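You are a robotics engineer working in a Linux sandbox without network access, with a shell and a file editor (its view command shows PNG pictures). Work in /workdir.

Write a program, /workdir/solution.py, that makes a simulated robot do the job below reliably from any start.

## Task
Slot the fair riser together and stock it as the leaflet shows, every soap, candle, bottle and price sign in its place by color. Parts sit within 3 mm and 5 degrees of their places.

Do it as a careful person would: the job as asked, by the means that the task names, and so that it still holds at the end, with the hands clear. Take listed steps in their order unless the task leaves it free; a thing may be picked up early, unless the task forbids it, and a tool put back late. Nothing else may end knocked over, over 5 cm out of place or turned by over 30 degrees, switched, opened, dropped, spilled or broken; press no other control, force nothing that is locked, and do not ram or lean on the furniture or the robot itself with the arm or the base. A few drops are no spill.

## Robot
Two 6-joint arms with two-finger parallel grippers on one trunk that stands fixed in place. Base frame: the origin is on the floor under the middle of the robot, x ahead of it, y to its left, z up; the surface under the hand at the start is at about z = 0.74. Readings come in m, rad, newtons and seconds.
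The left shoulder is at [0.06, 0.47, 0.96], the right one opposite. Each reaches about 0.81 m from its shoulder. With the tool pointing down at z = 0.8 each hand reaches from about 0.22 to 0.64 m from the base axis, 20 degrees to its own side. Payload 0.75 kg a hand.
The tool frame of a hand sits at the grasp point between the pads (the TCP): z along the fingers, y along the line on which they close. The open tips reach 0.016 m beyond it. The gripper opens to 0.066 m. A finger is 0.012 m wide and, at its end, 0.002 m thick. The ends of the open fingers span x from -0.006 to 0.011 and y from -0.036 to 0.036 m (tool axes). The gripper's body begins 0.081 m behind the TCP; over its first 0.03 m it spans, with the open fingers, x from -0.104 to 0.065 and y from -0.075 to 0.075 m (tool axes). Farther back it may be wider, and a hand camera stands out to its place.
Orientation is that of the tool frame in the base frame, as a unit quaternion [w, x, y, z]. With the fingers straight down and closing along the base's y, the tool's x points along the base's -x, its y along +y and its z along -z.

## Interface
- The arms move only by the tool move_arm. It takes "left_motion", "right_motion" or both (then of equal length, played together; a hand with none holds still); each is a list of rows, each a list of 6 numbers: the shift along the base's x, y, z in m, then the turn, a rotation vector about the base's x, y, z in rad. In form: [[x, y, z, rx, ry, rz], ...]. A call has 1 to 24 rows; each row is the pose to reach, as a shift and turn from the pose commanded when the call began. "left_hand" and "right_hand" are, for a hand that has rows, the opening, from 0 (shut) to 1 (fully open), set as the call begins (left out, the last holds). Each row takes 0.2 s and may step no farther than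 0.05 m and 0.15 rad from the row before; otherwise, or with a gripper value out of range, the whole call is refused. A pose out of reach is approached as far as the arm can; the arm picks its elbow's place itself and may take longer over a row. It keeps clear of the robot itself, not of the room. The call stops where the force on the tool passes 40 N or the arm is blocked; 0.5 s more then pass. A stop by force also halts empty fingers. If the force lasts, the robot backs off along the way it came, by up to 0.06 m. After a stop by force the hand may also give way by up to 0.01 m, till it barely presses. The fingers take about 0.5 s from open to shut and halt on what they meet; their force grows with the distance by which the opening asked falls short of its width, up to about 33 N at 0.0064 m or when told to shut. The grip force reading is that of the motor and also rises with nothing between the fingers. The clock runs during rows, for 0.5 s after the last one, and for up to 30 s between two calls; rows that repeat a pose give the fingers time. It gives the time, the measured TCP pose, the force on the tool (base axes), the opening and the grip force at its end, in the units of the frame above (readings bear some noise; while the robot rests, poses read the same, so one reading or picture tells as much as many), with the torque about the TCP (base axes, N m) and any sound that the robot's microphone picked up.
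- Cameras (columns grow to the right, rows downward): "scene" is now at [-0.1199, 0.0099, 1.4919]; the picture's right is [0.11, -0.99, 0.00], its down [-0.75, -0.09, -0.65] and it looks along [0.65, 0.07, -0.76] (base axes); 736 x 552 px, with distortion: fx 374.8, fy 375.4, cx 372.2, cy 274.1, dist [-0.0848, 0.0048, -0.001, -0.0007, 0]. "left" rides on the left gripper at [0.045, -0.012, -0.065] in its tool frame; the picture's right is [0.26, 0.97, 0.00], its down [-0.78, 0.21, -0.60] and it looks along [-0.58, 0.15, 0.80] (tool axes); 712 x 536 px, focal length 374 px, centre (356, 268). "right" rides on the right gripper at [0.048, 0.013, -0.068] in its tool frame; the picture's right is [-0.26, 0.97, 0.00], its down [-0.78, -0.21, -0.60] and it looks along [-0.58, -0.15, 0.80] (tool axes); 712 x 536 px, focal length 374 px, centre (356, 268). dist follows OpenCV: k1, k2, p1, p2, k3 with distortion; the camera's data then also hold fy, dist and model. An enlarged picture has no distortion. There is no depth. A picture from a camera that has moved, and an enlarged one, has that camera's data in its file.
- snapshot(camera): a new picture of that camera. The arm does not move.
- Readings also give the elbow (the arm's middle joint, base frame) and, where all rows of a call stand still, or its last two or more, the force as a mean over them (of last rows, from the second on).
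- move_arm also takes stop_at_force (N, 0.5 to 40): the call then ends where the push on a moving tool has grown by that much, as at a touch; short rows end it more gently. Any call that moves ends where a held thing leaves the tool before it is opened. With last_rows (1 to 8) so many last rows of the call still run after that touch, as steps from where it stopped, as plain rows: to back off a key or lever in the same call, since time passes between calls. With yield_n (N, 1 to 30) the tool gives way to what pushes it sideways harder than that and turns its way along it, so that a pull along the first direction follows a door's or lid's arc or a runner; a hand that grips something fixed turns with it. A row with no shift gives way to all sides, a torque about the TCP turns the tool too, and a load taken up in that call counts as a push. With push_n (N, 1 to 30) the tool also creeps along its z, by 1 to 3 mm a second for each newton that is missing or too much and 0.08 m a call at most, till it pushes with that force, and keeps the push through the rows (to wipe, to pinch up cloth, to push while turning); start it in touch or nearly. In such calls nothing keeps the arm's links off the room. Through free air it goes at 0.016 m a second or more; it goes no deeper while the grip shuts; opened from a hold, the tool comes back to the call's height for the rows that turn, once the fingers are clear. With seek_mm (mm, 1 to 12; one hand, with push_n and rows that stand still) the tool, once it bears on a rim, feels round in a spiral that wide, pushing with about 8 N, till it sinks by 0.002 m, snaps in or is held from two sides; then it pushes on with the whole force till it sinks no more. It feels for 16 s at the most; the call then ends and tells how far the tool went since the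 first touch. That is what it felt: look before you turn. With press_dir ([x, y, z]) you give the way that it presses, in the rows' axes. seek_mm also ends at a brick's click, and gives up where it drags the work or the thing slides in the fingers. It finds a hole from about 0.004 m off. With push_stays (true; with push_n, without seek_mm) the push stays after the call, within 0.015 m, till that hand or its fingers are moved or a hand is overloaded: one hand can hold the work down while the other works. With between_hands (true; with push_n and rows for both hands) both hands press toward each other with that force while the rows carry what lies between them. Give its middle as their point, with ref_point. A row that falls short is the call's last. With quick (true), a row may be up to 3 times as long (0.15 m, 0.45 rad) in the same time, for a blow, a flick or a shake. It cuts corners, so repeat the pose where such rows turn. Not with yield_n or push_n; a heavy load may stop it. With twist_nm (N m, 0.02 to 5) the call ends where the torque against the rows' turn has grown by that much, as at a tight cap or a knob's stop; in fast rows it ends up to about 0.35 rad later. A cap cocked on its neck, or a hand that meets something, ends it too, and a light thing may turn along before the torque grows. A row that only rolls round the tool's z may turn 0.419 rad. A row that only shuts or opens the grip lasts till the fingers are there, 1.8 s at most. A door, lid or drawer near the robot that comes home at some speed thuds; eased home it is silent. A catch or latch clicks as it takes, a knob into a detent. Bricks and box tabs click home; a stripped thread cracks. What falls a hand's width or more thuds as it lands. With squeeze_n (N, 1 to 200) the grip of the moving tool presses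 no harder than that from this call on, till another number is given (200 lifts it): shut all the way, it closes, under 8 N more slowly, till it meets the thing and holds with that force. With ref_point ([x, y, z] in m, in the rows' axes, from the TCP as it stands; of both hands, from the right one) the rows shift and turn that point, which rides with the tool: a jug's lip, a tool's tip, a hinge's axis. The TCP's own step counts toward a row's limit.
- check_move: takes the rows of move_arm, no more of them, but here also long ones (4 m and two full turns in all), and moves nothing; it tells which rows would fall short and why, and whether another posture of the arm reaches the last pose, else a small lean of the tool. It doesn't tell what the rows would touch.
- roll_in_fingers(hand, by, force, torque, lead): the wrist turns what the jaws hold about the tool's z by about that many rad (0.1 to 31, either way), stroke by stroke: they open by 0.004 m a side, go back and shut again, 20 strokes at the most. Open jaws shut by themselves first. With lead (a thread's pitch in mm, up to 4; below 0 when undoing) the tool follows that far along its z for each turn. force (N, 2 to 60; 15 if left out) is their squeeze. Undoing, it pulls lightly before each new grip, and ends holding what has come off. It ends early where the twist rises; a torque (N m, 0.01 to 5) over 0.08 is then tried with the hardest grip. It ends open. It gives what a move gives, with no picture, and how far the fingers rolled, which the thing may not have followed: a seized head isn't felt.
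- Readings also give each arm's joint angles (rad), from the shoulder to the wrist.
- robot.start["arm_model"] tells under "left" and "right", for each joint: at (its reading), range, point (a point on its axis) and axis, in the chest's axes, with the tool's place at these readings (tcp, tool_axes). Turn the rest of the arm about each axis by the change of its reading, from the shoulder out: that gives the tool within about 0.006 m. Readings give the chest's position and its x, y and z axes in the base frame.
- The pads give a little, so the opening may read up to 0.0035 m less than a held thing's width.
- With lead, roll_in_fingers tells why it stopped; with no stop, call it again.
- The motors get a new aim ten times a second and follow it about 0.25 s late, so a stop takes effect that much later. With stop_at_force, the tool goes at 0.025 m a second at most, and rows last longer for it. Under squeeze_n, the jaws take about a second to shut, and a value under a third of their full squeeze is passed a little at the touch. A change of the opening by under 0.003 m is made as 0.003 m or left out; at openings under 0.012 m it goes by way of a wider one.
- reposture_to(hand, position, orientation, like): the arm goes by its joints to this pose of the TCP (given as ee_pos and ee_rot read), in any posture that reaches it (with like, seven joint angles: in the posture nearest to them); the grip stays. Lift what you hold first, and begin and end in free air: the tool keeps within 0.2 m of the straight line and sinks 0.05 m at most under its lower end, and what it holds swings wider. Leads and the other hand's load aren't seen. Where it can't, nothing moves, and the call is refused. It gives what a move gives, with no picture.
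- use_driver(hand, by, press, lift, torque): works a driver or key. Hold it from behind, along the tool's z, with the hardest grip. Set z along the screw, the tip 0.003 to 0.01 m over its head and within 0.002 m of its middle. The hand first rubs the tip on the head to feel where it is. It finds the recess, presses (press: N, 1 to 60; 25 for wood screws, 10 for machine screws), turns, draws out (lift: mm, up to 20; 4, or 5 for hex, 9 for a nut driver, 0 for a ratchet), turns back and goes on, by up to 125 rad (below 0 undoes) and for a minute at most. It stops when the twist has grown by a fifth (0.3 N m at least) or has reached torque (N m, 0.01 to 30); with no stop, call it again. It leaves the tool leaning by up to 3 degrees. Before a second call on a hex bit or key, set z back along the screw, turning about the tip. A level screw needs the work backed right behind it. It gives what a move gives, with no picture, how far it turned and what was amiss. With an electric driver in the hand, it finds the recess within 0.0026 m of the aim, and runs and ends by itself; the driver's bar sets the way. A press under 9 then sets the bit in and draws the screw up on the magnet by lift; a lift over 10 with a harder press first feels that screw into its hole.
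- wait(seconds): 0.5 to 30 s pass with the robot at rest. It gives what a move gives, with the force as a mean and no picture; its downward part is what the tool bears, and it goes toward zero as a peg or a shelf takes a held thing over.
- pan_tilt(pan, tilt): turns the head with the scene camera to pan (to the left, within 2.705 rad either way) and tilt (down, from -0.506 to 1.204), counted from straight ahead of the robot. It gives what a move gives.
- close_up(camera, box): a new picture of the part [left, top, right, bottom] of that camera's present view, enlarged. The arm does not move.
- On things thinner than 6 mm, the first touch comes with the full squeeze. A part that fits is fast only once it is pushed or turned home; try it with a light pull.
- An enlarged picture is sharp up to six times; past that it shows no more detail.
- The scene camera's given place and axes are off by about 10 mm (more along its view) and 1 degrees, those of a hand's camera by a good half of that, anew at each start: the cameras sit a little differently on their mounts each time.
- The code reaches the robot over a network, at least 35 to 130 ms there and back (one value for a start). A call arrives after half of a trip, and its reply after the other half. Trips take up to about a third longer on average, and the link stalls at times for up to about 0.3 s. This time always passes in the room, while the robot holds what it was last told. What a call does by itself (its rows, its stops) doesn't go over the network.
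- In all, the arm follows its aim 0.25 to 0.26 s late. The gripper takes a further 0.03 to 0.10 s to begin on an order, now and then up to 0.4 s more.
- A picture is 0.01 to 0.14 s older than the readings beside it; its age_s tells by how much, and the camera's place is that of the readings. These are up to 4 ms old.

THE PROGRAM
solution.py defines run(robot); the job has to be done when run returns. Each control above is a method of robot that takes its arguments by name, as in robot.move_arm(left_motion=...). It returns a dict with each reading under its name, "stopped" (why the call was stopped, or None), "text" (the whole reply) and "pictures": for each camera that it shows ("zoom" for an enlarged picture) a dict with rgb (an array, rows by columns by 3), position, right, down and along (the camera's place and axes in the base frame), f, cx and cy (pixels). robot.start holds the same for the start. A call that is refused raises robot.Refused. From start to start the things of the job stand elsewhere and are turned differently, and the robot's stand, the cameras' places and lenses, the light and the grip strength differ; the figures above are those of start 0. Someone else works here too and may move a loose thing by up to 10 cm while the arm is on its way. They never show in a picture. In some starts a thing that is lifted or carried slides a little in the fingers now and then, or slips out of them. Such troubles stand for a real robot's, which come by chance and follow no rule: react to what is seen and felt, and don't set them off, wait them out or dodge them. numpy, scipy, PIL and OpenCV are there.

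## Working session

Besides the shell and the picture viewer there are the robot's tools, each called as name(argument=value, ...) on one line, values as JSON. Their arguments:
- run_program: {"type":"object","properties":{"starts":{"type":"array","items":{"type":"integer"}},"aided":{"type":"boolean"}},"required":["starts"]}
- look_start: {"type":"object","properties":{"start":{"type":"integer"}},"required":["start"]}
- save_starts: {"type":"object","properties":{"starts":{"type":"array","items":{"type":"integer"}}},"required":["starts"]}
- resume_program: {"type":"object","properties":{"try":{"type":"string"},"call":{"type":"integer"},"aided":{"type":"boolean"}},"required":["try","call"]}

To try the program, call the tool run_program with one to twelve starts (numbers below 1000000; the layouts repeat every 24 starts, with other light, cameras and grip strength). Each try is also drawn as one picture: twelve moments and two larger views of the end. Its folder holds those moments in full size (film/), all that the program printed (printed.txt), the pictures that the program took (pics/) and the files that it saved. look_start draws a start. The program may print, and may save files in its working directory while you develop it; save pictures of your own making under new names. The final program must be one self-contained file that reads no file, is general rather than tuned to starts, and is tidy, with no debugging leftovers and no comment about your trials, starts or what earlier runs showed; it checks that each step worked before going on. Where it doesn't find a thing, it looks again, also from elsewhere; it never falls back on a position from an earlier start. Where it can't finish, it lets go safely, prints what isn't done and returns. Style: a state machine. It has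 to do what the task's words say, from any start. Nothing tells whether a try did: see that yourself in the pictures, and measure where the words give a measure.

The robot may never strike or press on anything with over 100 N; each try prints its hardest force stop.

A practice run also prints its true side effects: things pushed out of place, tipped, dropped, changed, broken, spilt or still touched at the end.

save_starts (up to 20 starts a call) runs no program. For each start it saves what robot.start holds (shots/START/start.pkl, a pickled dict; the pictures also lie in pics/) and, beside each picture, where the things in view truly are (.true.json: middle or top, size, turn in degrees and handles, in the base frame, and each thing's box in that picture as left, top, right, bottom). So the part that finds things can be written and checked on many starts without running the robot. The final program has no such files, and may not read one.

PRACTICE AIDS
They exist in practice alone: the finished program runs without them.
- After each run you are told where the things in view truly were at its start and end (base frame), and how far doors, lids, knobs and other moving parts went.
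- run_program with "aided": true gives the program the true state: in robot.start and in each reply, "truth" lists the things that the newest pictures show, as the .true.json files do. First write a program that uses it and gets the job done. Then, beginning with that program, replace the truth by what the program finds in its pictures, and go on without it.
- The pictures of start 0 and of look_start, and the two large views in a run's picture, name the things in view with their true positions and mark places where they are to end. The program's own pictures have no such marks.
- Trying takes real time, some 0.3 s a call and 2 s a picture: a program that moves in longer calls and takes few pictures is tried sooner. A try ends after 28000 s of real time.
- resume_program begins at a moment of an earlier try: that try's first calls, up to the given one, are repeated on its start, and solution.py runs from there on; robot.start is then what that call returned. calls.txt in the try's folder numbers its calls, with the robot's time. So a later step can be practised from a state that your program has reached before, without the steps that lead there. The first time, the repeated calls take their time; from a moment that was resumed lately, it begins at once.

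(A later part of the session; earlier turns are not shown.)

```bash
cd /workdir/dev; cat src/i_planning.py
```

```text
# ---------------------------------------------------------------- planning

PINCH_POINT = np.array([3, 0, 8]) * MM
STAND_OFF = 60 * MM
PICK_SPARE, RELEASE_SPARE = 14 * MM, 6 * MM
JOINT_LEVERS = np.array([0.5, 0.5, 0.35, 0.15, 0.2, 0.12])
AXLE, REGRIP_COST = 140 * MM, 8
RANDOM = np.random.default_rng(0)


def backed(tools, distance):
    """Tool poses drawn back along the fingers."""
    return tools @ pose(-UP * distance)


def poses_from(positions, rotations):
    result = np.tile(np.eye(4), (len(positions), 1, 1))
    result[:, :3, 3], result[:, :3, :3] = positions, rotations
    return result


def crowding(gaps, least, scale):
    """A cost that grows as gaps get narrow and is infinite under the least."""
    return np.where(gaps > least, 3 * np.exp((least - gaps).clip(max=0) / scale), np.inf)


def cheapest(options):
    """The option whose first item, its cost, is least; None if there is none at a finite cost."""
    return min((option for option in options if np.isfinite(option[0])), key=lambda option: option[0], default=None)


def lever_cost(shape, tool):
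    """A cost for the thing's weight turning it between the pads."""
    lever = np.linalg.norm(np.cross(apply(tool, PINCH_POINT) - shape.centre, tool[:3, 1]))
    return lever / 0.1 + (lever / 0.07) ** 3


class Holds:
    """Ways to hold a thing: tool poses in its frame, the widths between the fingers, and costs."""

    def __init__(self, tools, widths, costs):
        self.tools, self.widths, self.costs = np.array(tools), np.array(widths), np.array(costs)

    def __len__(self):
        return len(self.costs)

    def __iter__(self):
        return (self[[i]] for i in range(len(self)))

    def __getitem__(self, index):
        return Holds(self.tools[index], self.widths[index], self.costs[index])

    def plus(self, costs):
        return Holds(self.tools, self.widths, self.costs + costs)

    def all_round(self, shape):
        """The same holds for each of the shape's symmetries."""
        count = len(shape.symmetries)
        return Holds((shape.symmetries[:, None] @ self.tools).reshape(-1, 4, 4),
                     np.tile(self.widths, count), np.tile(self.costs, count))

    def best(self, count, shuffle=0.0):
        order = np.argsort(self.costs + shuffle * RANDOM.random(len(self)))
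        return self[order[:min(count, np.isfinite(self.costs).sum())]]

    def openings(self, spare):
        return np.minimum(self.widths + spare, FULL_OPENING)


@cache
def holds_of(shape, side):
    """All holds in which the hand itself keeps clear of the shape."""
    rows = []
    for (point, axis, width, cost), sign, angle in itertools.product(shape.pinches, (-1, 1), range(0, 360, 15)):
        tool = frame(point, turn(axis * angle * DEG) @ np.roll(axis, 1), sign * axis) @ pose(-PINCH_POINT)
        rows.append((tool, width, cost + lever_cost(shape, tool)))
    holds, alone = Holds(*zip(*rows)), [Body("thing", shape, np.eye(4))]
    gaps = [clearance(*hand_points(side, backed(holds.tools, back), holds.openings(PICK_SPARE) + 0.01), alone)
            for back in np.linspace(0, STAND_OFF, 4)]
    pads = np.array([apply(tool, [PINCH_POINT, PINCH_POINT + 5 * MM * UP]) for tool in holds.tools])
    astray = np.where(clearance(pads, 0, alone) < 1.1 * MM, 0, np.inf)
    return holds.plus(crowding(np.min(gaps, 0), 4 * MM, 2 * MM) + astray).best(len(holds))


def flattened(p):
    """A pose's x and y in millimetres and its yaw in degrees."""
    return np.array([p[0, 3] / MM, p[1, 3] / MM, np.arctan2(p[1, 0], p[0, 0]) / DEG])


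def trailer_moves(hitch):
    """The small moves, in its own frame, that the base makes when it is led by a point."""
    line = unit(hitch * (1, 1, 0))
    return [move for sign in (-1, 1) for move in (pose(sign * 12 * MM * line), twist(np.r_[0, 0, 0, sign * 5 * DEG * UP], -AXLE * line))]


@cache
def wall_holds(shape):
    """The holds that reach into the shape's hollows; they serve to move it, not to seat it."""
    return [Holds([frame(point, -UP, sign * axis) @ pose(-PINCH_POINT)], [width], [1 + abs(point[0]) / 0.04])
            for point, axis, width in shape.walls for sign in (-1, 1)]


class Planner:
    """Chooses holds, meeting places for the two hands, viewpoints and paths."""

    def __init__(self, workplace):
        self.workplace, self.rig = workplace, workplace.rig

    def fixtures(self, thing):
        return self.workplace.known(but=thing) + [self.workplace.bench, self.workplace.room]

    def stroke_costs(self, arm, tools, openings, shifts, bodies):
        """The costs of working at tool poses: coming and going along the fingers, and making the shifts."""
        costs = np.zeros(len(tools))
        for back, shift in [(b, 0 * UP) for b in np.linspace(0, STAND_OFF, 4)] + [(0, s) for s in shifts]:
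            live = np.nonzero(np.isfinite(costs))[0]
            q = arm.joints_for(pose(shift) @ backed(tools[live], back))
            cost = strain(q)
            within = np.isfinite(cost)
            cost[within] += crowding(arm.gaps(q[within], openings[live][within], bodies, enough=0.012), MM, 2.5 * MM)
            costs[live] = np.maximum(costs[live], cost)
        return costs

    def pick_costs(self, arm, thing, holds):
        return self.stroke_costs(arm, thing.pose @ holds.tools, holds.openings(PICK_SPARE),
                                 [UP * lift_of(thing) * share for share in (0.5, 1)], self.fixtures(thing))

    def seat_costs(self, arm, thing, holds):
        """The cost of seating the thing from each hold, for each of its symmetries."""
        every = holds.all_round(thing.shape)
        costs = self.stroke_costs(arm, pose(UP * thing.drop) @ self.workplace.seat_of(thing) @ every.tools, every.openings(RELEASE_SPARE),
                                  [UP * (thing.depth + 5 * MM - thing.drop), self.entry_of(thing) - UP * thing.drop], self.fixtures(thing))
        return costs.reshape(-1, len(holds))

    def entry_of(self, thing):
        """The shift from the thing's seat to where it is first brought."""
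        return UP * (thing.depth + 25 * MM) - self.workplace.base.pose[:3, 0] * 12 * MM

    def seating_holds(self, thing):
        """For each arm, all holds with the cost of seating the thing from them."""
        holds = {arm: holds_of(thing.shape, arm.side) for arm in self.rig.arms}
        return {arm: each.plus(self.seat_costs(arm, thing, each).min(0)).all_round(thing.shape) for arm, each in holds.items()}

    def pick_holds(self, arm, thing):
        holds = holds_of(thing.shape, arm.side).all_round(thing.shape)
        return holds.plus(self.pick_costs(arm, thing, holds))

    def choose_pick(self, thing, seating):
        """The cost, arm and hold to pick the thing up with, so that it needs the least passing on."""
        picks, options = {}, []
        for arm in self.rig.arms:
            picks[arm] = self.pick_holds(arm, thing)
            direct = picks[arm].plus(seating[arm].costs).best(1)
            options += [(direct.costs[0], arm, direct)] if direct else []
        for least, tries, transfer in self.transfers(thing):
            if any(option[0] < least for option in options):
                break
            for arm in picks:
                onward = ((hold, transfer(thing, arm, hold, seating)) for hold in picks[arm].best(tries, shuffle=2))
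                options += [(hold.costs[0] + found[0], arm, hold)
                            for hold, found in itertools.islice((pair for pair in onward if pair[1]), 2)]
        return cheapest(options)

    def choose_clearing(self, thing, reserved):
        """The cost, arm and hold to pick the thing up with and put it out of the reserved room."""
        options = []
        for arm in self.rig.arms:
            walls = [hold.plus(self.pick_costs(arm, thing, hold)) for hold in wall_holds(thing.shape)]
            options += [(hold.costs[0] + self.places_to_leave(thing, arm, hold, reserved)[1].min(initial=np.inf), arm, hold)
                        for hold in [*self.pick_holds(arm, thing).best(6, shuffle=2), *walls] if np.isfinite(hold.costs[0])]
        return cheapest(options)

    def choose_towing(self, present=()):
        """The first leg of a way for the base to the middle of the tray: the base's poses, an arm and a hold.

        Pinched at a wall, the base follows like a trailer: it can be drawn or pushed in line, or swung
        about an axle beyond its middle. Changing the hold, from the present one if any, costs extra.
        """
        base, home = self.workplace.base, self.workplace.bench.pose @ place(-5, 5)
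        bodies, probes = self.fixtures(base), base.shape.probes
        rim = probes[(probes[:, 2] > 13 * MM) & (abs(probes[:, :2]) > (0.125, 0.15)).any(1)] - 3 * MM * UP
        grips = list(itertools.product(self.rig.arms, wall_holds(base.shape)))
        tools = np.array([hold.tools[0] for _, hold in grips])
        moves = np.array([trailer_moves(apply(tool, PINCH_POINT)) for tool in tools])
        x, y, yaw = flattened(inverse(home) @ base.pose)
        poses = np.tile(home @ place(x, y, 0, yaw), (len(grips), 1, 1))
        least = min(10 * MM, clearance(apply(poses[0], rim)[None], 0, bodies + [DECK])[0] - MM)
        queue = [(0, REGRIP_COST * ((arm, hold) != present), i, ((poses[i], i),)) for i, (arm, hold) in enumerate(grips)]
        visited, order = set(), itertools.count(len(grips))
        for _ in range(400):
            batch = [heapq.heappop(queue) for _ in range(min(len(queue), 100))]
            if not batch:
                return None
            poses, held = (np.array(column) for column in zip(*(way[-1] for *_, way in batch)))
            gaps = clearance(rim @ poses[:, :3, :3].swapaxes(1, 2) + poses[:, None, :3, 3], 0, bodies + [DECK])
            extra = np.where(gaps > least, 0.0, np.inf)
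            for arm in self.rig.arms:
                mine = np.isfinite(extra) & [grips[i][0] is arm for i in held]
                extra[mine] = self.stroke_costs(arm, poses[mine] @ tools[held[mine]], np.full(mine.sum(), 25 * MM), [], bodies)
            for (_, cost, _, way), more in sorted(zip(batch, extra), key=lambda pair: pair[0][1]):
                here, i = way[-1]
                if more > 3.5:
                    continue
                if (abs(flattened(inverse(home) @ here)) < (12, 12, 2.7)).all():
                    first = way[0][1]
                    return [each for each, _ in itertools.takewhile(lambda step: step[1] == first, way)], *grips[first]
                onward = [(here @ move, i, 1) for move in moves[i]]
                onward += [(here, j, REGRIP_COST) for j in range(len(grips)) if len(way) > 1 and way[-2][1] == i]
                for there, j, price in onward:
                    x, y, yaw = flattened(inverse(home) @ there)
                    cell = (x // 9, y // 9, yaw // 4, j)
                    if cell not in visited and abs(x) < 150:
                        visited.add(cell)
                        total = cost + price + more / 4
                        heapq.heappush(queue, (total + np.hypot(x, y) / 10 + abs(yaw) / 2, total, next(order), (*way, (there, j))))
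        return None

    def transfers(self, thing):
        """The ways to change the hold on a thing, best first: their least cost, and how many holds to try."""
        ways = [(6, 24, self.choose_handover), (12, 8, partial(self.choose_handover, handovers=2))]
        return [(6, 6, self.choose_set_down)] * thing.shape.stands_alone + ways

    def free_places(self, thing, arm, held, rest, reserved=()):
        """Poses on free and level ground, turned about the vertical from the rest, and the costs of setting the thing there."""
        shape, bench, bodies = thing.shape, self.workplace.bench, self.fixtures(thing)
        centres = apply(bench.pose, RANDOM.uniform((-0.19, -0.42, 0), (0.12, 0.42, 0), (12000, 3)))
        square = RANDOM.integers(0, 4, len(centres)) * np.pi / 2
        turns = bench.pose[:3, :3] @ about(2, square + RANDOM.uniform(-1, 1, len(centres)) ** 3 * np.pi / 4) @ rest
        shelves = [other.pose for other in self.workplace.known(but=thing)
                   if shape.bears_things and reserved and other.shape.bears_things and not other.seated and other.pose[2, 2] > 0.999]
        poses = np.concatenate([np.reshape(shelves, (-1, 4, 4)), poses_from(centres - turns @ shape.centre, turns)])
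        boxes = shape.box @ poses[:, :3, :3].swapaxes(1, 2) + poses[:, None, :3, 3]
        levels = Ground(bench, self.workplace.known(but=thing)).height(boxes + 0.25 * (boxes.mean(1, keepdims=True) - boxes))
        poses[:, 2, 3] += levels[:, 0] - boxes[..., 2].min(1)
        usable = (np.ptp(levels, axis=1) < MM) & ((abs(levels[:, 0] - TRAY_TOP) < MM) | (np.arange(len(poses)) < len(shelves)))
        usable &= np.linalg.norm((poses - thing.pose)[:, :2, 3], axis=1) >= (0.03 if reserved else 0)
        usable &= strain(arm.joints_for(poses @ held.tools)) < 2
        poses, levels = poses[usable][:1200], levels[usable][:1200, :1]
        points = shape.probes @ poses[:, :3, :3].swapaxes(1, 2) + poses[:, None, :3, 3]
        points[..., 2] = points[..., 2].clip(levels + 19 * MM)
        room = clearance(points, 0, [body for body in [*bodies, *reserved] if body is not bench], 0.05)
        free = np.nonzero((room > 15 * MM) & (clearance(points, 0, [bench]) > 15 * MM))[0][:150]
        poses, costs = poses[free], (0.05 - room[free]) / 0.03 + (levels[free, 0] - TRAY_TOP) / 0.008
        costs += self.stroke_costs(arm, poses @ held.tools, held.openings(PICK_SPARE).repeat(len(poses)), [UP * 0.03], bodies)
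        costs += 10 * shape.radius * joint_distances(arm.joints_for(poses @ held.tools), arm.joints_for(thing.pose @ held.tools))[:, 0]
        return poses[np.isfinite(costs)], costs[np.isfinite(costs)]

    def places_to_leave(self, thing, arm, held, reserved):
        """Free places for the thing on the side that is now lowest, or failing that on another."""
        for rest in sorted(RESTS, key=lambda rest: -rest[2] @ thing.pose[2, :3]):
            poses, costs = self.free_places(thing, arm, held, rest, reserved)
            if len(poses) or arm.load is not thing:
                break
        return poses, costs

    def choose_set_down(self, thing, arm, held, seating):
        """The cost, no hold, and a free place at which to set the thing down so that a hand can seat it."""
        upright = thing.shape.symmetries[np.argmax(thing.shape.symmetries[:, 2, 2] * held.tools[0, 2, 2] < 0)]
        poses, costs = self.free_places(thing, arm, held, upright[:3, :3])
        poses, costs, bodies = poses[costs < 5], costs[costs < 5], self.fixtures(thing)
        onward = np.full(len(poses), np.inf)
        for taker, takes in seating.items():
            takes = takes.best(60, shuffle=1.5)
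            tools = poses[:, None] @ takes.tools
            rough = strain(taker.joints_for(tools)) + takes.costs + costs[:, None] + RANDOM.random(tools.shape[:2])
            which, take = np.unravel_index(np.argsort(rough, None)[:500], rough.shape)
            picking = self.stroke_costs(taker, tools[which, take], takes.openings(PICK_SPARE)[take], [UP * 0.03], bodies)
            np.minimum.at(onward, which, picking + takes.costs[take])
        costs += onward
        return (3 + costs.min(), None, poses[costs.argmin()]) if np.isfinite(costs).any() else None

    def choose_handover(self, thing, giver, held, seating, handovers=1):
        """The cost, the other hand's hold and the thing's pose for the first of so many handovers."""
        taker = self.rig.other(giver)
        takes = seating[taker] if handovers == 1 else holds_of(thing.shape, taker.side).all_round(thing.shape)
        takes = takes.best(300, shuffle=3)
        hand = hand_bodies(giver.side, held.tools[0], held.openings(RELEASE_SPARE)[0])
        for back, away in [(b, 0) for b in np.linspace(0, STAND_OFF, 4)] + [(0, 0.02), (0, 0.04)]:
            tools = pose(held.tools[0, :3, 2] * away) @ backed(takes.tools, back)
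            gaps = clearance(*hand_points(taker.side, tools, takes.openings(PICK_SPARE)), hand, 0.04)
            takes = takes.plus(crowding(gaps, 5 * MM, 8 * MM) / 3).best(300)
        takes = takes.plus(1 + takes.tools[:, :3, 2] @ held.tools[0, :3, 2]).best(4, shuffle=handovers - 0.7)
        for take in takes:
            rest = self.choose_handover(thing, taker, take, seating, handovers - 1) if handovers > 1 else (0,)
            meeting = rest and self.choose_meeting(thing, giver, held, take)
            if meeting:
                return 2 + take.costs[0] + rest[0] + meeting[0], take, meeting[1]
        return None

    def choose_meeting(self, thing, giver, held, take):
        """A pose of the thing, low over the table, at which both arms can hold it: cost and pose."""
        taker, shape = self.rig.other(giver), thing.shape
        front = self.workplace.bench.pose[0, 3] - 0.15
        centres = RANDOM.uniform((front, -0.12, 0.86), (front + 0.12, 0.12, 1.12), (2500, 3))
        turns = Rotation.random(len(centres), random_state=RANDOM)
        for round_ in range(3):
            poses = poses_from(centres - turns.apply(shape.centre), turns.as_matrix())
            q = [arm.joints_for(poses @ backed(hold.tools, back))
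                 for arm, hold in ((giver, held), (taker, take)) for back in (0, STAND_OFF)]
            costs = sum(map(strain, q)) / 2 + 4 * (centres[:, 2] - 0.86)
            costs += 0.15 * abs(q[0] - giver.q).sum(1) * (giver.load is not None)
            for hold in (held, take):
                tools = poses @ hold.tools
                costs += 15 * abs((np.cross(centres - tools[:, :3, 3], UP) * tools[:, :3, 1]).sum(1))
            order = np.argsort(costs)[:min(40, np.isfinite(costs).sum())]
            if not len(order):
                return None
            if round_ < 2:
                parents = np.repeat(order[:20], 25)
                turns = Rotation.from_rotvec(RANDOM.normal(0, 0.2, (len(parents), 3))) * turns[parents]
                centres = centres[parents] + RANDOM.normal(0, 0.02, (len(parents), 3)) * (0.3, 1, 1)
        bodies = self.fixtures(thing)
        gaps = [arm.gaps(joints[order], FULL_OPENING, bodies) for arm, joints in zip((giver, giver, taker, taker), q)]
        gaps.append(clearance(shape.probes @ poses[order, :3, :3].swapaxes(1, 2) + poses[order, None, :3, 3], 0, bodies, 0.03))
        for i in order[np.min(gaps, 0) > 0.025][:5]:
            carried = [Body(thing.name, shape, poses[i])]
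            if all(arm.gaps(mine[[i]], 0, other.bodies(theirs[i])[3:], enough=0.04)[0] > 0.03
                   and clearance(apply(poses[i], shape.probes)[None], 0, arm.bodies(mine[i])[3:])[0] > 0.015
                   for arm, mine, other, theirs in ((giver, q[0], taker, q[2]), (taker, q[2], giver, q[0]))):
                return costs[i], poses[i]
        return None

    def choose_viewpoint(self, arm, points, distance, cost_of=lambda directions: 0):
        """A posture from which the arm's camera sees the points well."""
        bodies, target = self.workplace.obstacles(arm), points.mean(0)
        turns = Rotation.random(5000, random_state=RANDOM).as_matrix()
        turns = turns[turns[:, 2, 2] < 0]
        directions = turns @ unit([0, -0.25, 1])
        eyes = target - directions * distance * RANDOM.uniform(0.9, 1.4, (len(turns), 1))
        q = arm.joints_for(poses_from(eyes, turns) @ inverse(arm.mount))
        costs = strain(q) + cost_of(directions) + np.linalg.norm(eyes - target, axis=1) / distance
        costs += np.linalg.norm((q - arm.q) * JOINT_LEVERS, axis=1)
        order = np.argsort(costs)[:min(150, np.isfinite(costs).sum())]
        order = order[arm.gaps(q[order], FULL_OPENING, bodies, enough=0.05) > 0.04][:30]
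        if not len(order):
            return None
        unseen = [hidden(eyes[i], points, bodies).mean() + hidden(self.rig.head[:3, 3], points, arm.bodies(q[i])).mean() / 2
                  for i in order]
        return q[order[np.argmin(costs[order] + 6 * np.array(unseen))]]

    def choose_display(self, arm):
        """A posture near the present one in which the head sees the load, well clear of everything."""
        thing, bodies = arm.load, self.workplace.obstacles(arm, but=arm.load)
        turns = Rotation.from_rotvec(RANDOM.normal(0, 0.3, (300, 3))).as_matrix() @ arm.pose[:3, :3]
        q = arm.joints_for(poses_from(arm.pose[:3, 3] + RANDOM.uniform((-0.1, -0.1, 0), 0.08, (300, 3)), turns))
        q = q[np.isfinite(strain(q))]
        costs = strain(q) - 100 * arm.gaps(q, arm.opening, bodies, thing, 0.05)
        unseen = [hidden(self.rig.head[:3, 3], apply(arm.tool_at(each) @ arm.grip, thing.shape.probes), arm.bodies(each)).mean()
                  for each in q]
        return q[np.argmin(costs + 4 * np.array(unseen))] if len(q) else arm.q

    def roadmap_nodes(self, arm, ends, count):
        """Postures from which a path may be made: above and behind both ends, and scattered in between."""
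        tools = arm.tool_at(ends)
        ladders = [pose([-back, 0, up]) @ tools for up in (0.02, 0.05, 0.1, 0.2) for back in (0, 0.04, 0.1)]
        ladders += [pose(UP * up) @ backed(tools, back) for up in (0, 0.04) for back in (0.03, 0.07)]
        shares = (RANDOM.uniform(-0.1, 1.1, (count, 1)) + RANDOM.normal(0, 0.2, (count, 6))).clip(0, 1)
        shifts = RANDOM.uniform((-0.15, -0.08, 0), (0.05, 0.08, 0.3), (count, 3)) * RANDOM.random((count, 1)) ** 0.5
        scattered = poses_from(shifts, np.eye(3)) @ arm.tool_at(ends[0] + shares * (ends[1] - ends[0]))
        nodes = arm.joints_for(np.concatenate(ladders + [scattered]))
        nodes[-count // 2:] += RANDOM.normal(0, 0.04, (-(-count // 2), 6)) / JOINT_LEVERS
        return nodes[np.isfinite(strain(nodes))]

    def find_path(self, arm, goal):
        """Postures that lead the arm and its load to the goal, as clear of everything as may be."""
        bodies, ends = self.workplace.obstacles(arm, but=arm.load), np.array([arm.q, goal])
        end_gaps = arm.gaps(ends, arm.opening, bodies, arm.load)

        def free(q):
            wanted = (end_gaps - 2 * MM + widening * joint_distances(q, ends)).min(1).clip(max=margin)
            return arm.gaps(q, arm.opening, bodies, arm.load) > wanted

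        def joined(a, b):
            return free(np.linspace(a, b, int(joint_distances(a[None], b[None])[0, 0] / 0.012) + 3)[1:-1]).all()

        for margin, widening, count in ((0.025, 0.2, 250), (0.02, 0.08, 600), (0.01, 0.04, 900), (0.004, 0, 1500)):
            if joined(*ends):
                return ends[1:]
            nodes = self.roadmap_nodes(arm, ends, count)
            route = lazy_route(np.vstack([ends, nodes[free(nodes)]]), joined)
            if route is not None:
                path, i = [], 0
                while i < len(route) - 1:
                    i = next(j for j in range(len(route) - 1, i, -1) if j == i + 1 or joined(route[i], route[j]))
                    path += [route[i]] * 2
                return np.array(path[:-1])
        raise Setback(f"no free path for the {arm.side} arm")


def joint_distances(a, b):
    return cdist(a * JOINT_LEVERS, b * JOINT_LEVERS)


def lazy_route(nodes, joined):
    """The shortest route from the first node to the second, testing only the links that it would use."""
    lengths = joint_distances(nodes, nodes)
    rank = lengths.argsort(1).argsort(1)
    near = rank <= np.where(np.arange(len(nodes)) < 2, 30, 10)[:, None]
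    lengths, checked = (lengths + 0.01) * (near | near.T), set()
    for _ in range(150):
        before = shortest_path(lengths, "D", indices=1, return_predecessors=True)[1]
        if before[0] < 0:
            return None
        route = [0]
        while route[-1] != 1:
            route.append(before[route[-1]])
        for i, j in zip(route, route[1:]):
            if (i, j) not in checked and not joined(nodes[i], nodes[j]):
                lengths[i, j] = lengths[j, i] = 0
            checked.add((i, j))
        if lengths[route[:-1], route[1:]].all():
            return nodes[route]
    return None


def lift_of(thing):
    return (45 if thing.slots or thing.seated else 30) * MM
```

```bash
cd /workdir/dev; cat src/e_vision.py; cat harness.py build.py ed.py
```

```text
# ---------------------------------------------------------------- fitting shapes to pictures

class View:
    """One picture with the pose of its camera; `screens` are the parts of the robot as they stood."""

    def __init__(self, picture, eye_pose, screens=(), arm=None):
        self.rgb = picture["rgb"]
        self.focal = float(picture["f"])
        self.centre = np.array([picture["cx"], picture["cy"]]) - 0.5
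        self.size = np.array(self.rgb.shape[1::-1])
        self.pose, self.screens, self.arm = eye_pose, list(screens), arm

    @cached_property
    def smooth(self):
        return cv2.GaussianBlur(self.rgb.astype(np.float32), (0, 0), 0.7)

    @cached_property
    def usable(self):
        """The pixels that lie well inside the picture; a stitched one has black gaps."""
        filled = cv2.dilate(self.rgb.max(2), np.ones((5, 5)))
        return cv2.erode(filled, np.ones((15, 15)), borderValue=0) > 0

    @property
    def eye(self):
        return self.pose[:3, 3]

    def project(self, points):
        seen = apply(inverse(self.pose), points)
        return seen[..., :2] / np.maximum(seen[..., 2:], 1e-4) * self.focal + self.centre, seen[..., 2]

    def rays(self, pixels):
        flat = (np.atleast_2d(pixels) - self.centre) / self.focal
        return np.c_[flat, np.ones(len(flat))] @ self.pose[:3, :3].T

    def inside(self, pixels, depth):
        columns, rows = np.clip(pixels, 0, self.size - 1).astype(int).T
        return (depth > 0.02) & self.usable[rows, columns]

    def shows(self, points, bodies):
        return self.inside(*self.project(points)) & ~hidden(self.eye, points, bodies + self.screens)


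def sample(image, pixels):
    """The image's values at an array of pixel rows."""
    return cv2.remap(image, pixels.astype(np.float32), None, cv2.INTER_LINEAR)


def hidden(eye, points, bodies):
    """Which points the bodies hide from the eye."""
    result = np.zeros(len(points), bool)
    if not len(points):
        return result
    rays = points - eye
    lengths = np.linalg.norm(rays, axis=1)
    for body in bodies:
        to_centre = body.centre - eye
        nearest = np.clip(rays @ to_centre / lengths, 0, lengths)
        passing = to_centre @ to_centre - 2 * nearest * (rays @ to_centre) / lengths + nearest ** 2
        index = np.nonzero((passing < body.shape.radius ** 2) & ~result)[0]
        if len(index):
            start, local = apply(inverse(body.pose), eye), rays[index] @ body.pose[:3, :3]
            for solid in body.shape.solids:
                result[index] |= solid.crossed(start, local)
    return result


def facing(shape, eyes, index=slice(None)):
    """Which edge samples would show from eyes in the shape's frame, if nothing hid them."""
    edges, kind = shape.edges[index], shape.edge_kind[index]
    a, b = (eyes @ edges[:, i].T > (edges[:, i] * edges[:, 0]).sum(1) for i in (2, 3))
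    return np.where(kind == OUTLINE, a ^ b, np.where(kind == SHARP, a | b, a & b))


def visible_edges(view, thing, bodies, gap):
    """Edge samples that show in the view, about `gap` pixels apart."""
    index = np.nonzero(facing(thing.shape, apply(inverse(thing.pose), view.eye)))[0]
    edges = thing.shape.edges[index]
    pixels, depth = view.project(apply(thing.pose, edges[:, 0]))
    onward = view.project(apply(thing.pose, edges[:, 0] + edges[:, 1] * Shape.EDGE_STEP * MM))[0]
    step = np.minimum(np.linalg.norm(onward - pixels, axis=1), gap) * view.inside(pixels, depth)
    index = index[np.diff(np.floor(np.cumsum(step) / gap), prepend=0) > 0]
    probes = apply(thing.pose, thing.shape.edges[index, 4])
    return index[~hidden(view.eye, probes, bodies + view.screens)]


def edge_peaks(view, pixels, tangents, normals, reach, count=5):
    """The strongest steps of colour across each edge sample: their offsets and weights."""
    steps = np.arange(-reach - 2, reach + 3, dtype=np.float32)
    across = pixels[:, None] + steps[:, None] * normals[:, None]
    profile = sum(sample(view.smooth, np.clip(across + along * tangents[:, None], 0, view.size - 1))
                  for along in (-2, 0, 2)) / 3
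    slope = np.linalg.norm(profile[:, 2:] - profile[:, :-2], axis=2) / 2
    before, at, after = slope[:, :-2], slope[:, 1:-1], slope[:, 2:]
    offset = steps[2:-2] + np.clip((before - after) / np.minimum(2 * (before - 2 * at + after), -1e-6), -.5, .5)
    weight = np.where((at >= before) & (at > after), at * at / (at * at + 25), 0)
    best = np.argsort(-weight, axis=1)[:, :count]
    return np.take_along_axis(offset, best, 1), np.take_along_axis(weight, best, 1)


class Unknown:
    """A rigid motion to be found, shared by views and things, with its expected covariance."""

    def __init__(self, members, pivot, covariance):
        self.members = list(members)
        self.pivot = np.array(pivot, float)
        self.prior = self.covariance = covariance
        self.root = np.linalg.cholesky(covariance)
        self.state = np.zeros(6)

    def move(self, step):
        change = self.root @ step
        motion = twist(change, self.pivot)
        self.pivot, self.state = self.pivot + change[:3], self.state + step
        for member in self.members:
            member.pose = motion @ member.pose

    def effect(self, points, directions):
        """How far the points move along the directions for each unit of the state."""
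        return np.c_[directions, np.cross(points - self.pivot, directions)] @ self.root


class Fit:
    """Moves the unknowns till the things' edges lie on the edges in the views."""

    def __init__(self, views, things, bodies, unknowns, seed=0):
        self.views, self.things, self.bodies, self.unknowns = views, things, bodies, unknowns
        self.random = np.random.default_rng(seed)
        self.seen = {}
        rows = self.measure(2, 8)[0]
        for i, unknown in enumerate(unknowns):
            spread = np.linalg.norm(rows[:, 6 * i:6 * i + 6], axis=1)
            reach = min(2.5 * np.percentile(spread[spread > 0], 75), 90) if spread.any() else 0
            while reach > 7:
                self.search(i, int(reach))
                self.seen = {}
                reach /= 2.5
        for reach, widths in ((8, (3, 2.5, 2, 1.5)), (5, (1.5, 1.2, 1, 1)), (4, (1, .8, .8))):
            self.descend(reach, widths)
            self.seen = {} if reach == 8 else self.seen
        for i, unknown in enumerate(unknowns):
            unknown.covariance = unknown.root @ self.covariance[6 * i:6 * i + 6, 6 * i:6 * i + 6] @ unknown.root.T

    def measure(self, reach, gap, only=None):
        """For every edge sample: its motion in pixels per unknown, and the edges found near it."""
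        rows, offsets, weights = [np.zeros((0, 6 * len(self.unknowns)))], [np.zeros((0, 5))], [np.zeros((0, 5))]
        trust, slack, self.groups = [np.zeros(0)], [np.zeros(0)], []
        for view, thing in itertools.product(self.views, self.things):
            if only and (thing in only.members) == (view in only.members):
                continue
            if (view, thing, gap) not in self.seen:
                self.seen[view, thing, gap] = visible_edges(view, thing, self.bodies, gap)
            index = self.seen[view, thing, gap]
            if not len(index):
                continue
            edges = thing.shape.edges[index]
            points = apply(thing.pose, edges[:, 0])
            pixels, depth = view.project(points)
            tangents = view.project(apply(thing.pose, edges[:, 0] + 1e-4 * edges[:, 1]))[0] - pixels
            tangents /= np.linalg.norm(tangents, axis=1)[:, None] + 1e-12
            normals = np.c_[-tangents[:, 1], tangents[:, 0]]
            gain = np.c_[normals * view.focal, -(normals * (pixels - view.centre)).sum(1)]
            gain = gain / depth[:, None] @ view.pose[:3, :3].T
            offset, weight = edge_peaks(view, pixels, tangents, normals, reach)
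            signs = [(thing in u.members) - (view in u.members) for u in self.unknowns]
            rows.append(np.hstack([sign * u.effect(points, gain) if sign else np.zeros((len(index), 6))
                                   for sign, u in zip(signs, self.unknowns)]))
            offsets.append(offset)
            weights.append(weight)
            trust.append(thing.shape.edge_trust[index])
            slack.append(0.2 * MM * view.focal / depth)
            self.groups.append((view, thing, len(index)))
        self.trust, self.slack = np.concatenate(trust), np.concatenate(slack)
        return np.vstack(rows), np.vstack(offsets), np.vstack(weights)

    def search(self, i, reach, tries=1200):
        """A random search over one unknown's linearised motion, narrowing round by round."""
        unknown = self.unknowns[i]
        rows, offsets, weights = self.measure(reach, 8, unknown)
        if not len(rows):
            return
        some = self.random.permutation(len(rows))[:300]
        rows, offsets = rows[some, 6 * i:6 * i + 6], offsets[some]
        weights = weights[some] * self.trust[some, None] / self.trust[some].mean()
        steps, mean, spread = np.arange(-reach, reach + 1), np.zeros(6), np.eye(6)
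        for width in np.geomspace(max(reach / 5, 1.5), max(reach / 20, 1.2), 6):
            gain = (weights[..., None] * np.exp(-0.5 * ((steps - offsets[..., None]) / width) ** 2)).max(1)
            gain -= gain.mean(1, keepdims=True)
            gain[:, [0, -1]] = 0
            root = np.linalg.cholesky(spread + 1e-9 * np.eye(6))
            trials = np.vstack([mean, mean + self.random.standard_normal((tries, 6)) @ root.T])
            column = np.clip(np.rint(trials @ rows.T).astype(int) + reach, 0, 2 * reach)
            score = gain[np.arange(len(rows)), column].mean(1) - 0.002 * ((trials + unknown.state) ** 2).sum(1)
            best = trials[np.argsort(-score)[:tries // 40]]
            mean, spread = best[:8].mean(0), 1.5 * np.cov(best.T)
        unknown.move(mean)

    def descend(self, reach, widths):
        """Reweighted least squares on the nearest strong edge of each sample."""
        rows, offsets, weights = self.measure(reach, 5)
        state = np.concatenate([u.state for u in self.unknowns])
        step, every = np.zeros(len(state)), np.arange(len(rows))
        for width in widths:
            errors = offsets - (rows @ step)[:, None]
            matches = weights * np.exp(-0.5 * errors ** 2 / (width ** 2 + self.slack[:, None] ** 2))
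            best = matches.argmax(1)
            self.match = matches[every, best]
            weighted = rows.T * (self.match * self.trust / (2 + 4 * self.slack ** 2))
            self.covariance = np.linalg.inv(weighted @ rows + np.eye(len(step)))
            step = step + self.covariance @ (weighted @ errors[every, best] - step - state)
        for unknown, part in zip(self.unknowns, step.reshape(-1, 6)):
            unknown.move(part)

    def score(self, things=None, view=None):
        """The share of the visible edges that were found, and how many samples that rests on."""
        chosen = np.concatenate([np.zeros(0)] + [np.full(n, (things is None or t in things) and view in (None, v))
                                                 for v, t, n in self.groups]) * self.trust
        return (chosen * self.match).sum() / max(chosen.sum(), 8), chosen.sum()

    def quality(self, keys):
        """The worst score of the key things or of the rest in any view; what hardly shows counts little."""
        rest = [thing for thing in self.things if thing not in keys]
        scores = [self.score(group, view) for group in (keys, rest) for view in self.views]
        return min([(share * count + 0.75 * 15) / (count + 15) for share, count in scores] + [self.score(keys or None)[0]])


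# ================= development harness (not part of the final program)
import pickle, sys, time, types, os, io
np.set_printoptions(precision=2, suppress=True, linewidth=220)
class Dev: t = 0; n = 0; cpu = 0; log = []; pic = 0; job = None; reply = None
def say(*a):
    with open('log.txt', 'a') as f: _print('[%4d %5.0f]' % (Dev.n, Dev.t), *a, file=f)
_print = __builtins__['print'] if isinstance(__builtins__, dict) else __builtins__.print
def print(*a, **k):
    if Dev.job: say('PRINT', *a); _print(Dev.n, *a, **k)
    else: _print(*a, **k)
def mm(d): return '(' + ' '.join('%.1f' % (v * 1e3) for v in d[:3]) + ' |' + ' '.join('%.1f' % (v / DEG) for v in d[3:]) + ')'
def draw(v, things, bodies):
    im = v.rgb.copy()
    for t in things:
        for u in v.project(apply(t.pose, t.shape.edges[visible_edges(v, t, bodies, 5), 0]))[0]: cv2.circle(im, (int(round(u[0])), int(round(u[1]))), 0, (255, 0, 255), -1)
    return im
def keep(name, ims):
    h = max(i.shape[0] for i in ims); cv2.imwrite('o%04d_%s.jpg' % (Dev.n, name), np.hstack([np.pad(i, ((0, h - i.shape[0]), (0, 0), (0, 0))) for i in ims])[..., ::-1], [1, 92])
def shapes(w): return dict({t.name: t.shape for t in w.things}, bench=w.bench.shape, room=w.room.shape, deck=DECK.shape, **{'h' + k: v for k, v in HANDS.items()}, **{'f%d' % k: v for k, v in FINGERS.items()}, fa=FOREARM_SHAPE, ua=UPPER_ARM_SHAPE)
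def dump(obj, w, path):
    ids = {id(s): k for k, s in shapes(w).items()}; ids[id(w.rig.robot)] = 'robot'; ids[id(w.rig.lenses)] = 'lenses'
    with open(path, 'wb') as f:
        p = pickle.Pickler(f); p.persistent_id = lambda o: ids.get(id(o)); p.dump(obj)
def undump(path, robot=None):
    table = dict(shapes(Workplace(None)), robot=robot, lenses=pickle.load(open(os.path.dirname(path) + '/lenses.pkl', 'rb')))
    u = pickle.Unpickler(open(path, 'rb')); u.persistent_load = table.get; return u.load()
def dumpviews(obj, views, w, path):
    rgbs = [v.rgb for v in views]
    for v in views: v.rgb = cv2.imencode('.jpg', v.rgb, [1, 97, cv2.IMWRITE_JPEG_SAMPLING_FACTOR, cv2.IMWRITE_JPEG_SAMPLING_FACTOR_444])[1]; v.__dict__.pop('smooth', 0); v.__dict__.pop('usable', 0)
    dump(obj, w, path)
    for v, r in zip(views, rgbs): v.rgb = r
def wrap(cls, name):
    def deco(f):
        g = getattr(cls, name); h = lambda self, *a, **k: f(g, self, *a, **k); h.__name__ = name; setattr(cls, name, h)
    return deco
@wrap(Rig, 'call')
def _(g, self, name, **k):
    r = g(self, name, **k); Dev.n += 1; Dev.t = r.get('time', Dev.t)
    if 'time' in r: Dev.reply = r
    extra = [l for l in r['text'].split('\n') if ':' not in l or not l.startswith(('left_', 'right_', 'chest', 'time', 'head', 'left joints allow', 'right joints allow'))]
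    if name in ('move_arm', 'reposture_to') and extra: say('TEXT', extra)
    return r
@wrap(Arm, 'follow')
def _(g, self, path, pace=0.9, rest=1, learning=0.5):
    free = learning; b = self.bias.copy(); q0 = self.q; g(self, path, pace, rest, free)
    Dev.log.append((self.side, q0, path[-1], self.aim, self.q, self.lean.copy(), b, free, rest, self.load and self.load.name))
    if CFG.get('moves'): say('   move', self.side[0], len(path), mm(difference(self.tool_at(path[-1]), self.pose)), 'F', Dev.reply[self.side + '_contact_force'], 'w %.1f' % (self.opening * 1e3))
@wrap(Arm, 'settle')
def _(g, self, tool, learning):
    g(self, tool, learning); say('   settle %.2f' % (misfit(self.load, tool @ self.grip) * 1e3))
@wrap(Arm, 'nudge')
def _(g, self, shift):
    p = self.load.pose if self.load else self.pose; g(self, shift); say('   nudge %.1f' % (shift[2] * 1e3), mm(difference(p, self.load.pose if self.load else self.pose)), 'F', Dev.reply[self.side + '_contact_force'])
@wrap(Workplace, 'read_lettering')
def _(g, self, view):
    r = g(self, view)
    if r: say('   letters FLIP')
    return r
@wrap(Fit, 'quality')
def _(g, self, keys):
    q = g(self, keys); Dev.fits.append((q, self)); return q
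@wrap(Workplace, 'observe')
def _(g, self, views, loose=(), *a, **k):
    loose = list(loose); old = {m: m.pose for m in loose + self.rig.arms + [self.base]}; t0 = time.process_time()
    if CFG.get('fits'): dumpviews((self, views, loose, a, k), views, self, 'f%04d.pkl' % Dev.n)
    Dev.fits = []; res = g(self, views, loose, *a, **k)
    if res:
        fit = min(enumerate(Dev.fits), key=lambda x: abs(x[1][0] - 0.003 * x[0] - res))[1][1]
        say('  observe %.1fs q%.2f n%d' % (time.process_time() - t0, res, len(Dev.fits)), ' '.join('%s:%.2f/%.0f' % ('S' if not v.arm else v.arm.side[0], *fit.score(None, v)) + (' key %.2f/%.0f' % fit.score(loose[:1], v) if loose else '') for v in views),
            ' '.join((getattr(m, 'name', None) or m.side) + mm(difference(p, m.pose)) for m, p in old.items() if p is not None and (abs(m.pose - p).max() > 1.5e-3 or m in loose[:1])))
        t = loose[0] if loose else None
        if t and t.support and self.is_ready_for(t) and np.linalg.norm(self.seat_of(t)[:3, 3] - t.pose[:3, 3]) < .1:
            say('     to seat', mm(difference(self.seat_of(t), t.pose)), 'misfit %.2f' % (misfit(t, self.seat_of(t)) * 1e3))
    else: say('  observe FAILED', np.array([q for q, f in Dev.fits]))
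    keep('obs', [draw(v, self.known() + [self.bench], self.known() + [self.bench]) for v in views]); return res
@wrap(Workplace, 'seek')
def _(g, self, view, things, **k):
    things = list(things); old = {t: (t.pose, t.mark) for t in things}
    if CFG.get('fits'): dumpviews((self, [view], things, k), [view], self, 'k%04d.pkl' % Dev.n)
    g(self, view, things, **k)
    txt = ' '.join('%s %.2f%s%s' % (''.join(w[:2] for w in t.name.split()), t.mark, ' LY' * int(t.pose is not None and abs(t.pose[2, 2]) < .85), ' GONE' if t.pose is None else '' if old[t][0] is None or (d := apart(t.shape, t.pose, old[t][0])[0]) < .004 else ' MOVED %.0f' % (d * 1e3)) for t in things if t.pose is not old[t][0] or t.pose is None)
    if txt: say('  seek', txt)
    if things: keep('seek', [draw(view, self.known() + [self.bench], self.known() + [self.bench])])
def holdtxt(t, h): return 'at %s z %s y %s' % ((apply(h.tools[0], PINCH_POINT) * 1e3).round(0), h.tools[0][:3, 2], h.tools[0][:3, 1])
@wrap(Planner, 'choose_pick')
def _(g, self, thing, *a):
    t0 = time.process_time(); r = g(self, thing, *a); say('  pick', r and (r[1].side, 'cost %.1f' % r[0], holdtxt(thing, r[2])), '%.1fs' % (time.process_time() - t0)); return r
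@wrap(Job, 'enter')
def _(g, self, state):
    name = state.__name__; Dev.job = self
    dump((self, name, Dev.n, Dev.t), self.workplace, 's%04d_%s.pkl' % (Dev.n, name))
    if name == 'tow': say('   base', mm(difference(self.workplace.bench.pose, self.workplace.base.pose)), 'slip', mm(difference(self.hold.tools[0], inverse(self.thing.pose) @ self.arm.pose)), 'T', Dev.reply[self.arm.side + '_ft_torque'])
    if name == 'plan' and self.due.name in CFG.get('stop', ()) or name in CFG.get('stop', ()) or Dev.t > CFG.get('until', 1e9) or sum(self.setbacks.values()) > CFG.get('most', 99): return None
    say(name.upper(), self.thing.name if self.thing else '', self.arm.side if self.arm else '', holdtxt(self.thing, self.hold) if name == 'approach' else '', 'cpu %.0f' % time.process_time())
    return g(self, state)
def run(robot):
    try:
        if CFG.get('resume'):
            job, name, Dev.n, Dev.t = undump(CFG['resume'], robot); name = CFG.get('state', name)
        else: job, name = Job(robot), 'survey'
        pickle.dump({k: dict(p, rgb=np.zeros(p['rgb'].shape[:2] + (0,))) for k, p in job.rig.lenses.items()}, open('lenses.pkl', 'wb'))
        if CFG.get('code'): globals().update(job=job, name=name); exec(open(CFG['code']).read(), globals()); name = globals()['name']
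        if name: job.run(getattr(job, name))
    except Exception:
        import traceback; t = traceback.format_exc(); say(t); _print('CRASH', '|'.join(l.strip() for l in t.split('\n')[-6:] if '^^' not in l))
    finally: pickle.dump(Dev.log, open('moves.pkl', 'wb')); say('END cpu %.0f' % time.process_time()); _print('seated', sum(t.seated for t in Dev.job.workplace.things) if Dev.job else 0)
sys.modules['sol'] = types.ModuleType('sol'); sys.modules['sol'].__dict__.update(globals())
import sys,glob
src=''.join(open(f).read() for f in sorted(glob.glob('/workdir/dev/src/*.py')))
if sys.argv[1:]==['final']: out=src
else:
    cfg=eval('dict(%s)'%' '.join(sys.argv[1:]))
    if 'resume' in cfg and not cfg['resume'].endswith('.pkl'):
        r,n=cfg['resume'].split(':'); cfg['resume']=sorted(glob.glob('/workdir/runs/%s/s%04d_%s.pkl'%(r,int(n),cfg.pop('at','*'))),key=__import__('os').path.getmtime)[0]
    out='import os; os.environ["OPENBLAS_NUM_THREADS"]="1"; __name__="sol"; CFG=%r\n'%cfg+src+open('/workdir/dev/harness.py').read(); print(cfg)
open('/workdir/solution.py','w').write(out)
def sub(f,a,b,cnt=1):
    f=f if '/' in f or f in('harness.py','dry.py','dv.py') else 'src/'+f
    s=open(f).read(); assert s.count(a)>=1,(f,a); open(f,'w').write(s.replace(a,b) if cnt==0 else s.replace(a,b,cnt))
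def span(f,a,b,new):
    f=f if '/' in f or f in('harness.py','dry.py','dv.py') else 'src/'+f
    s=open(f).read(); i=s.index(a); j=s.index(b,i) if b else len(s); open(f,'w').write(s[:i]+new+s[j:])
```

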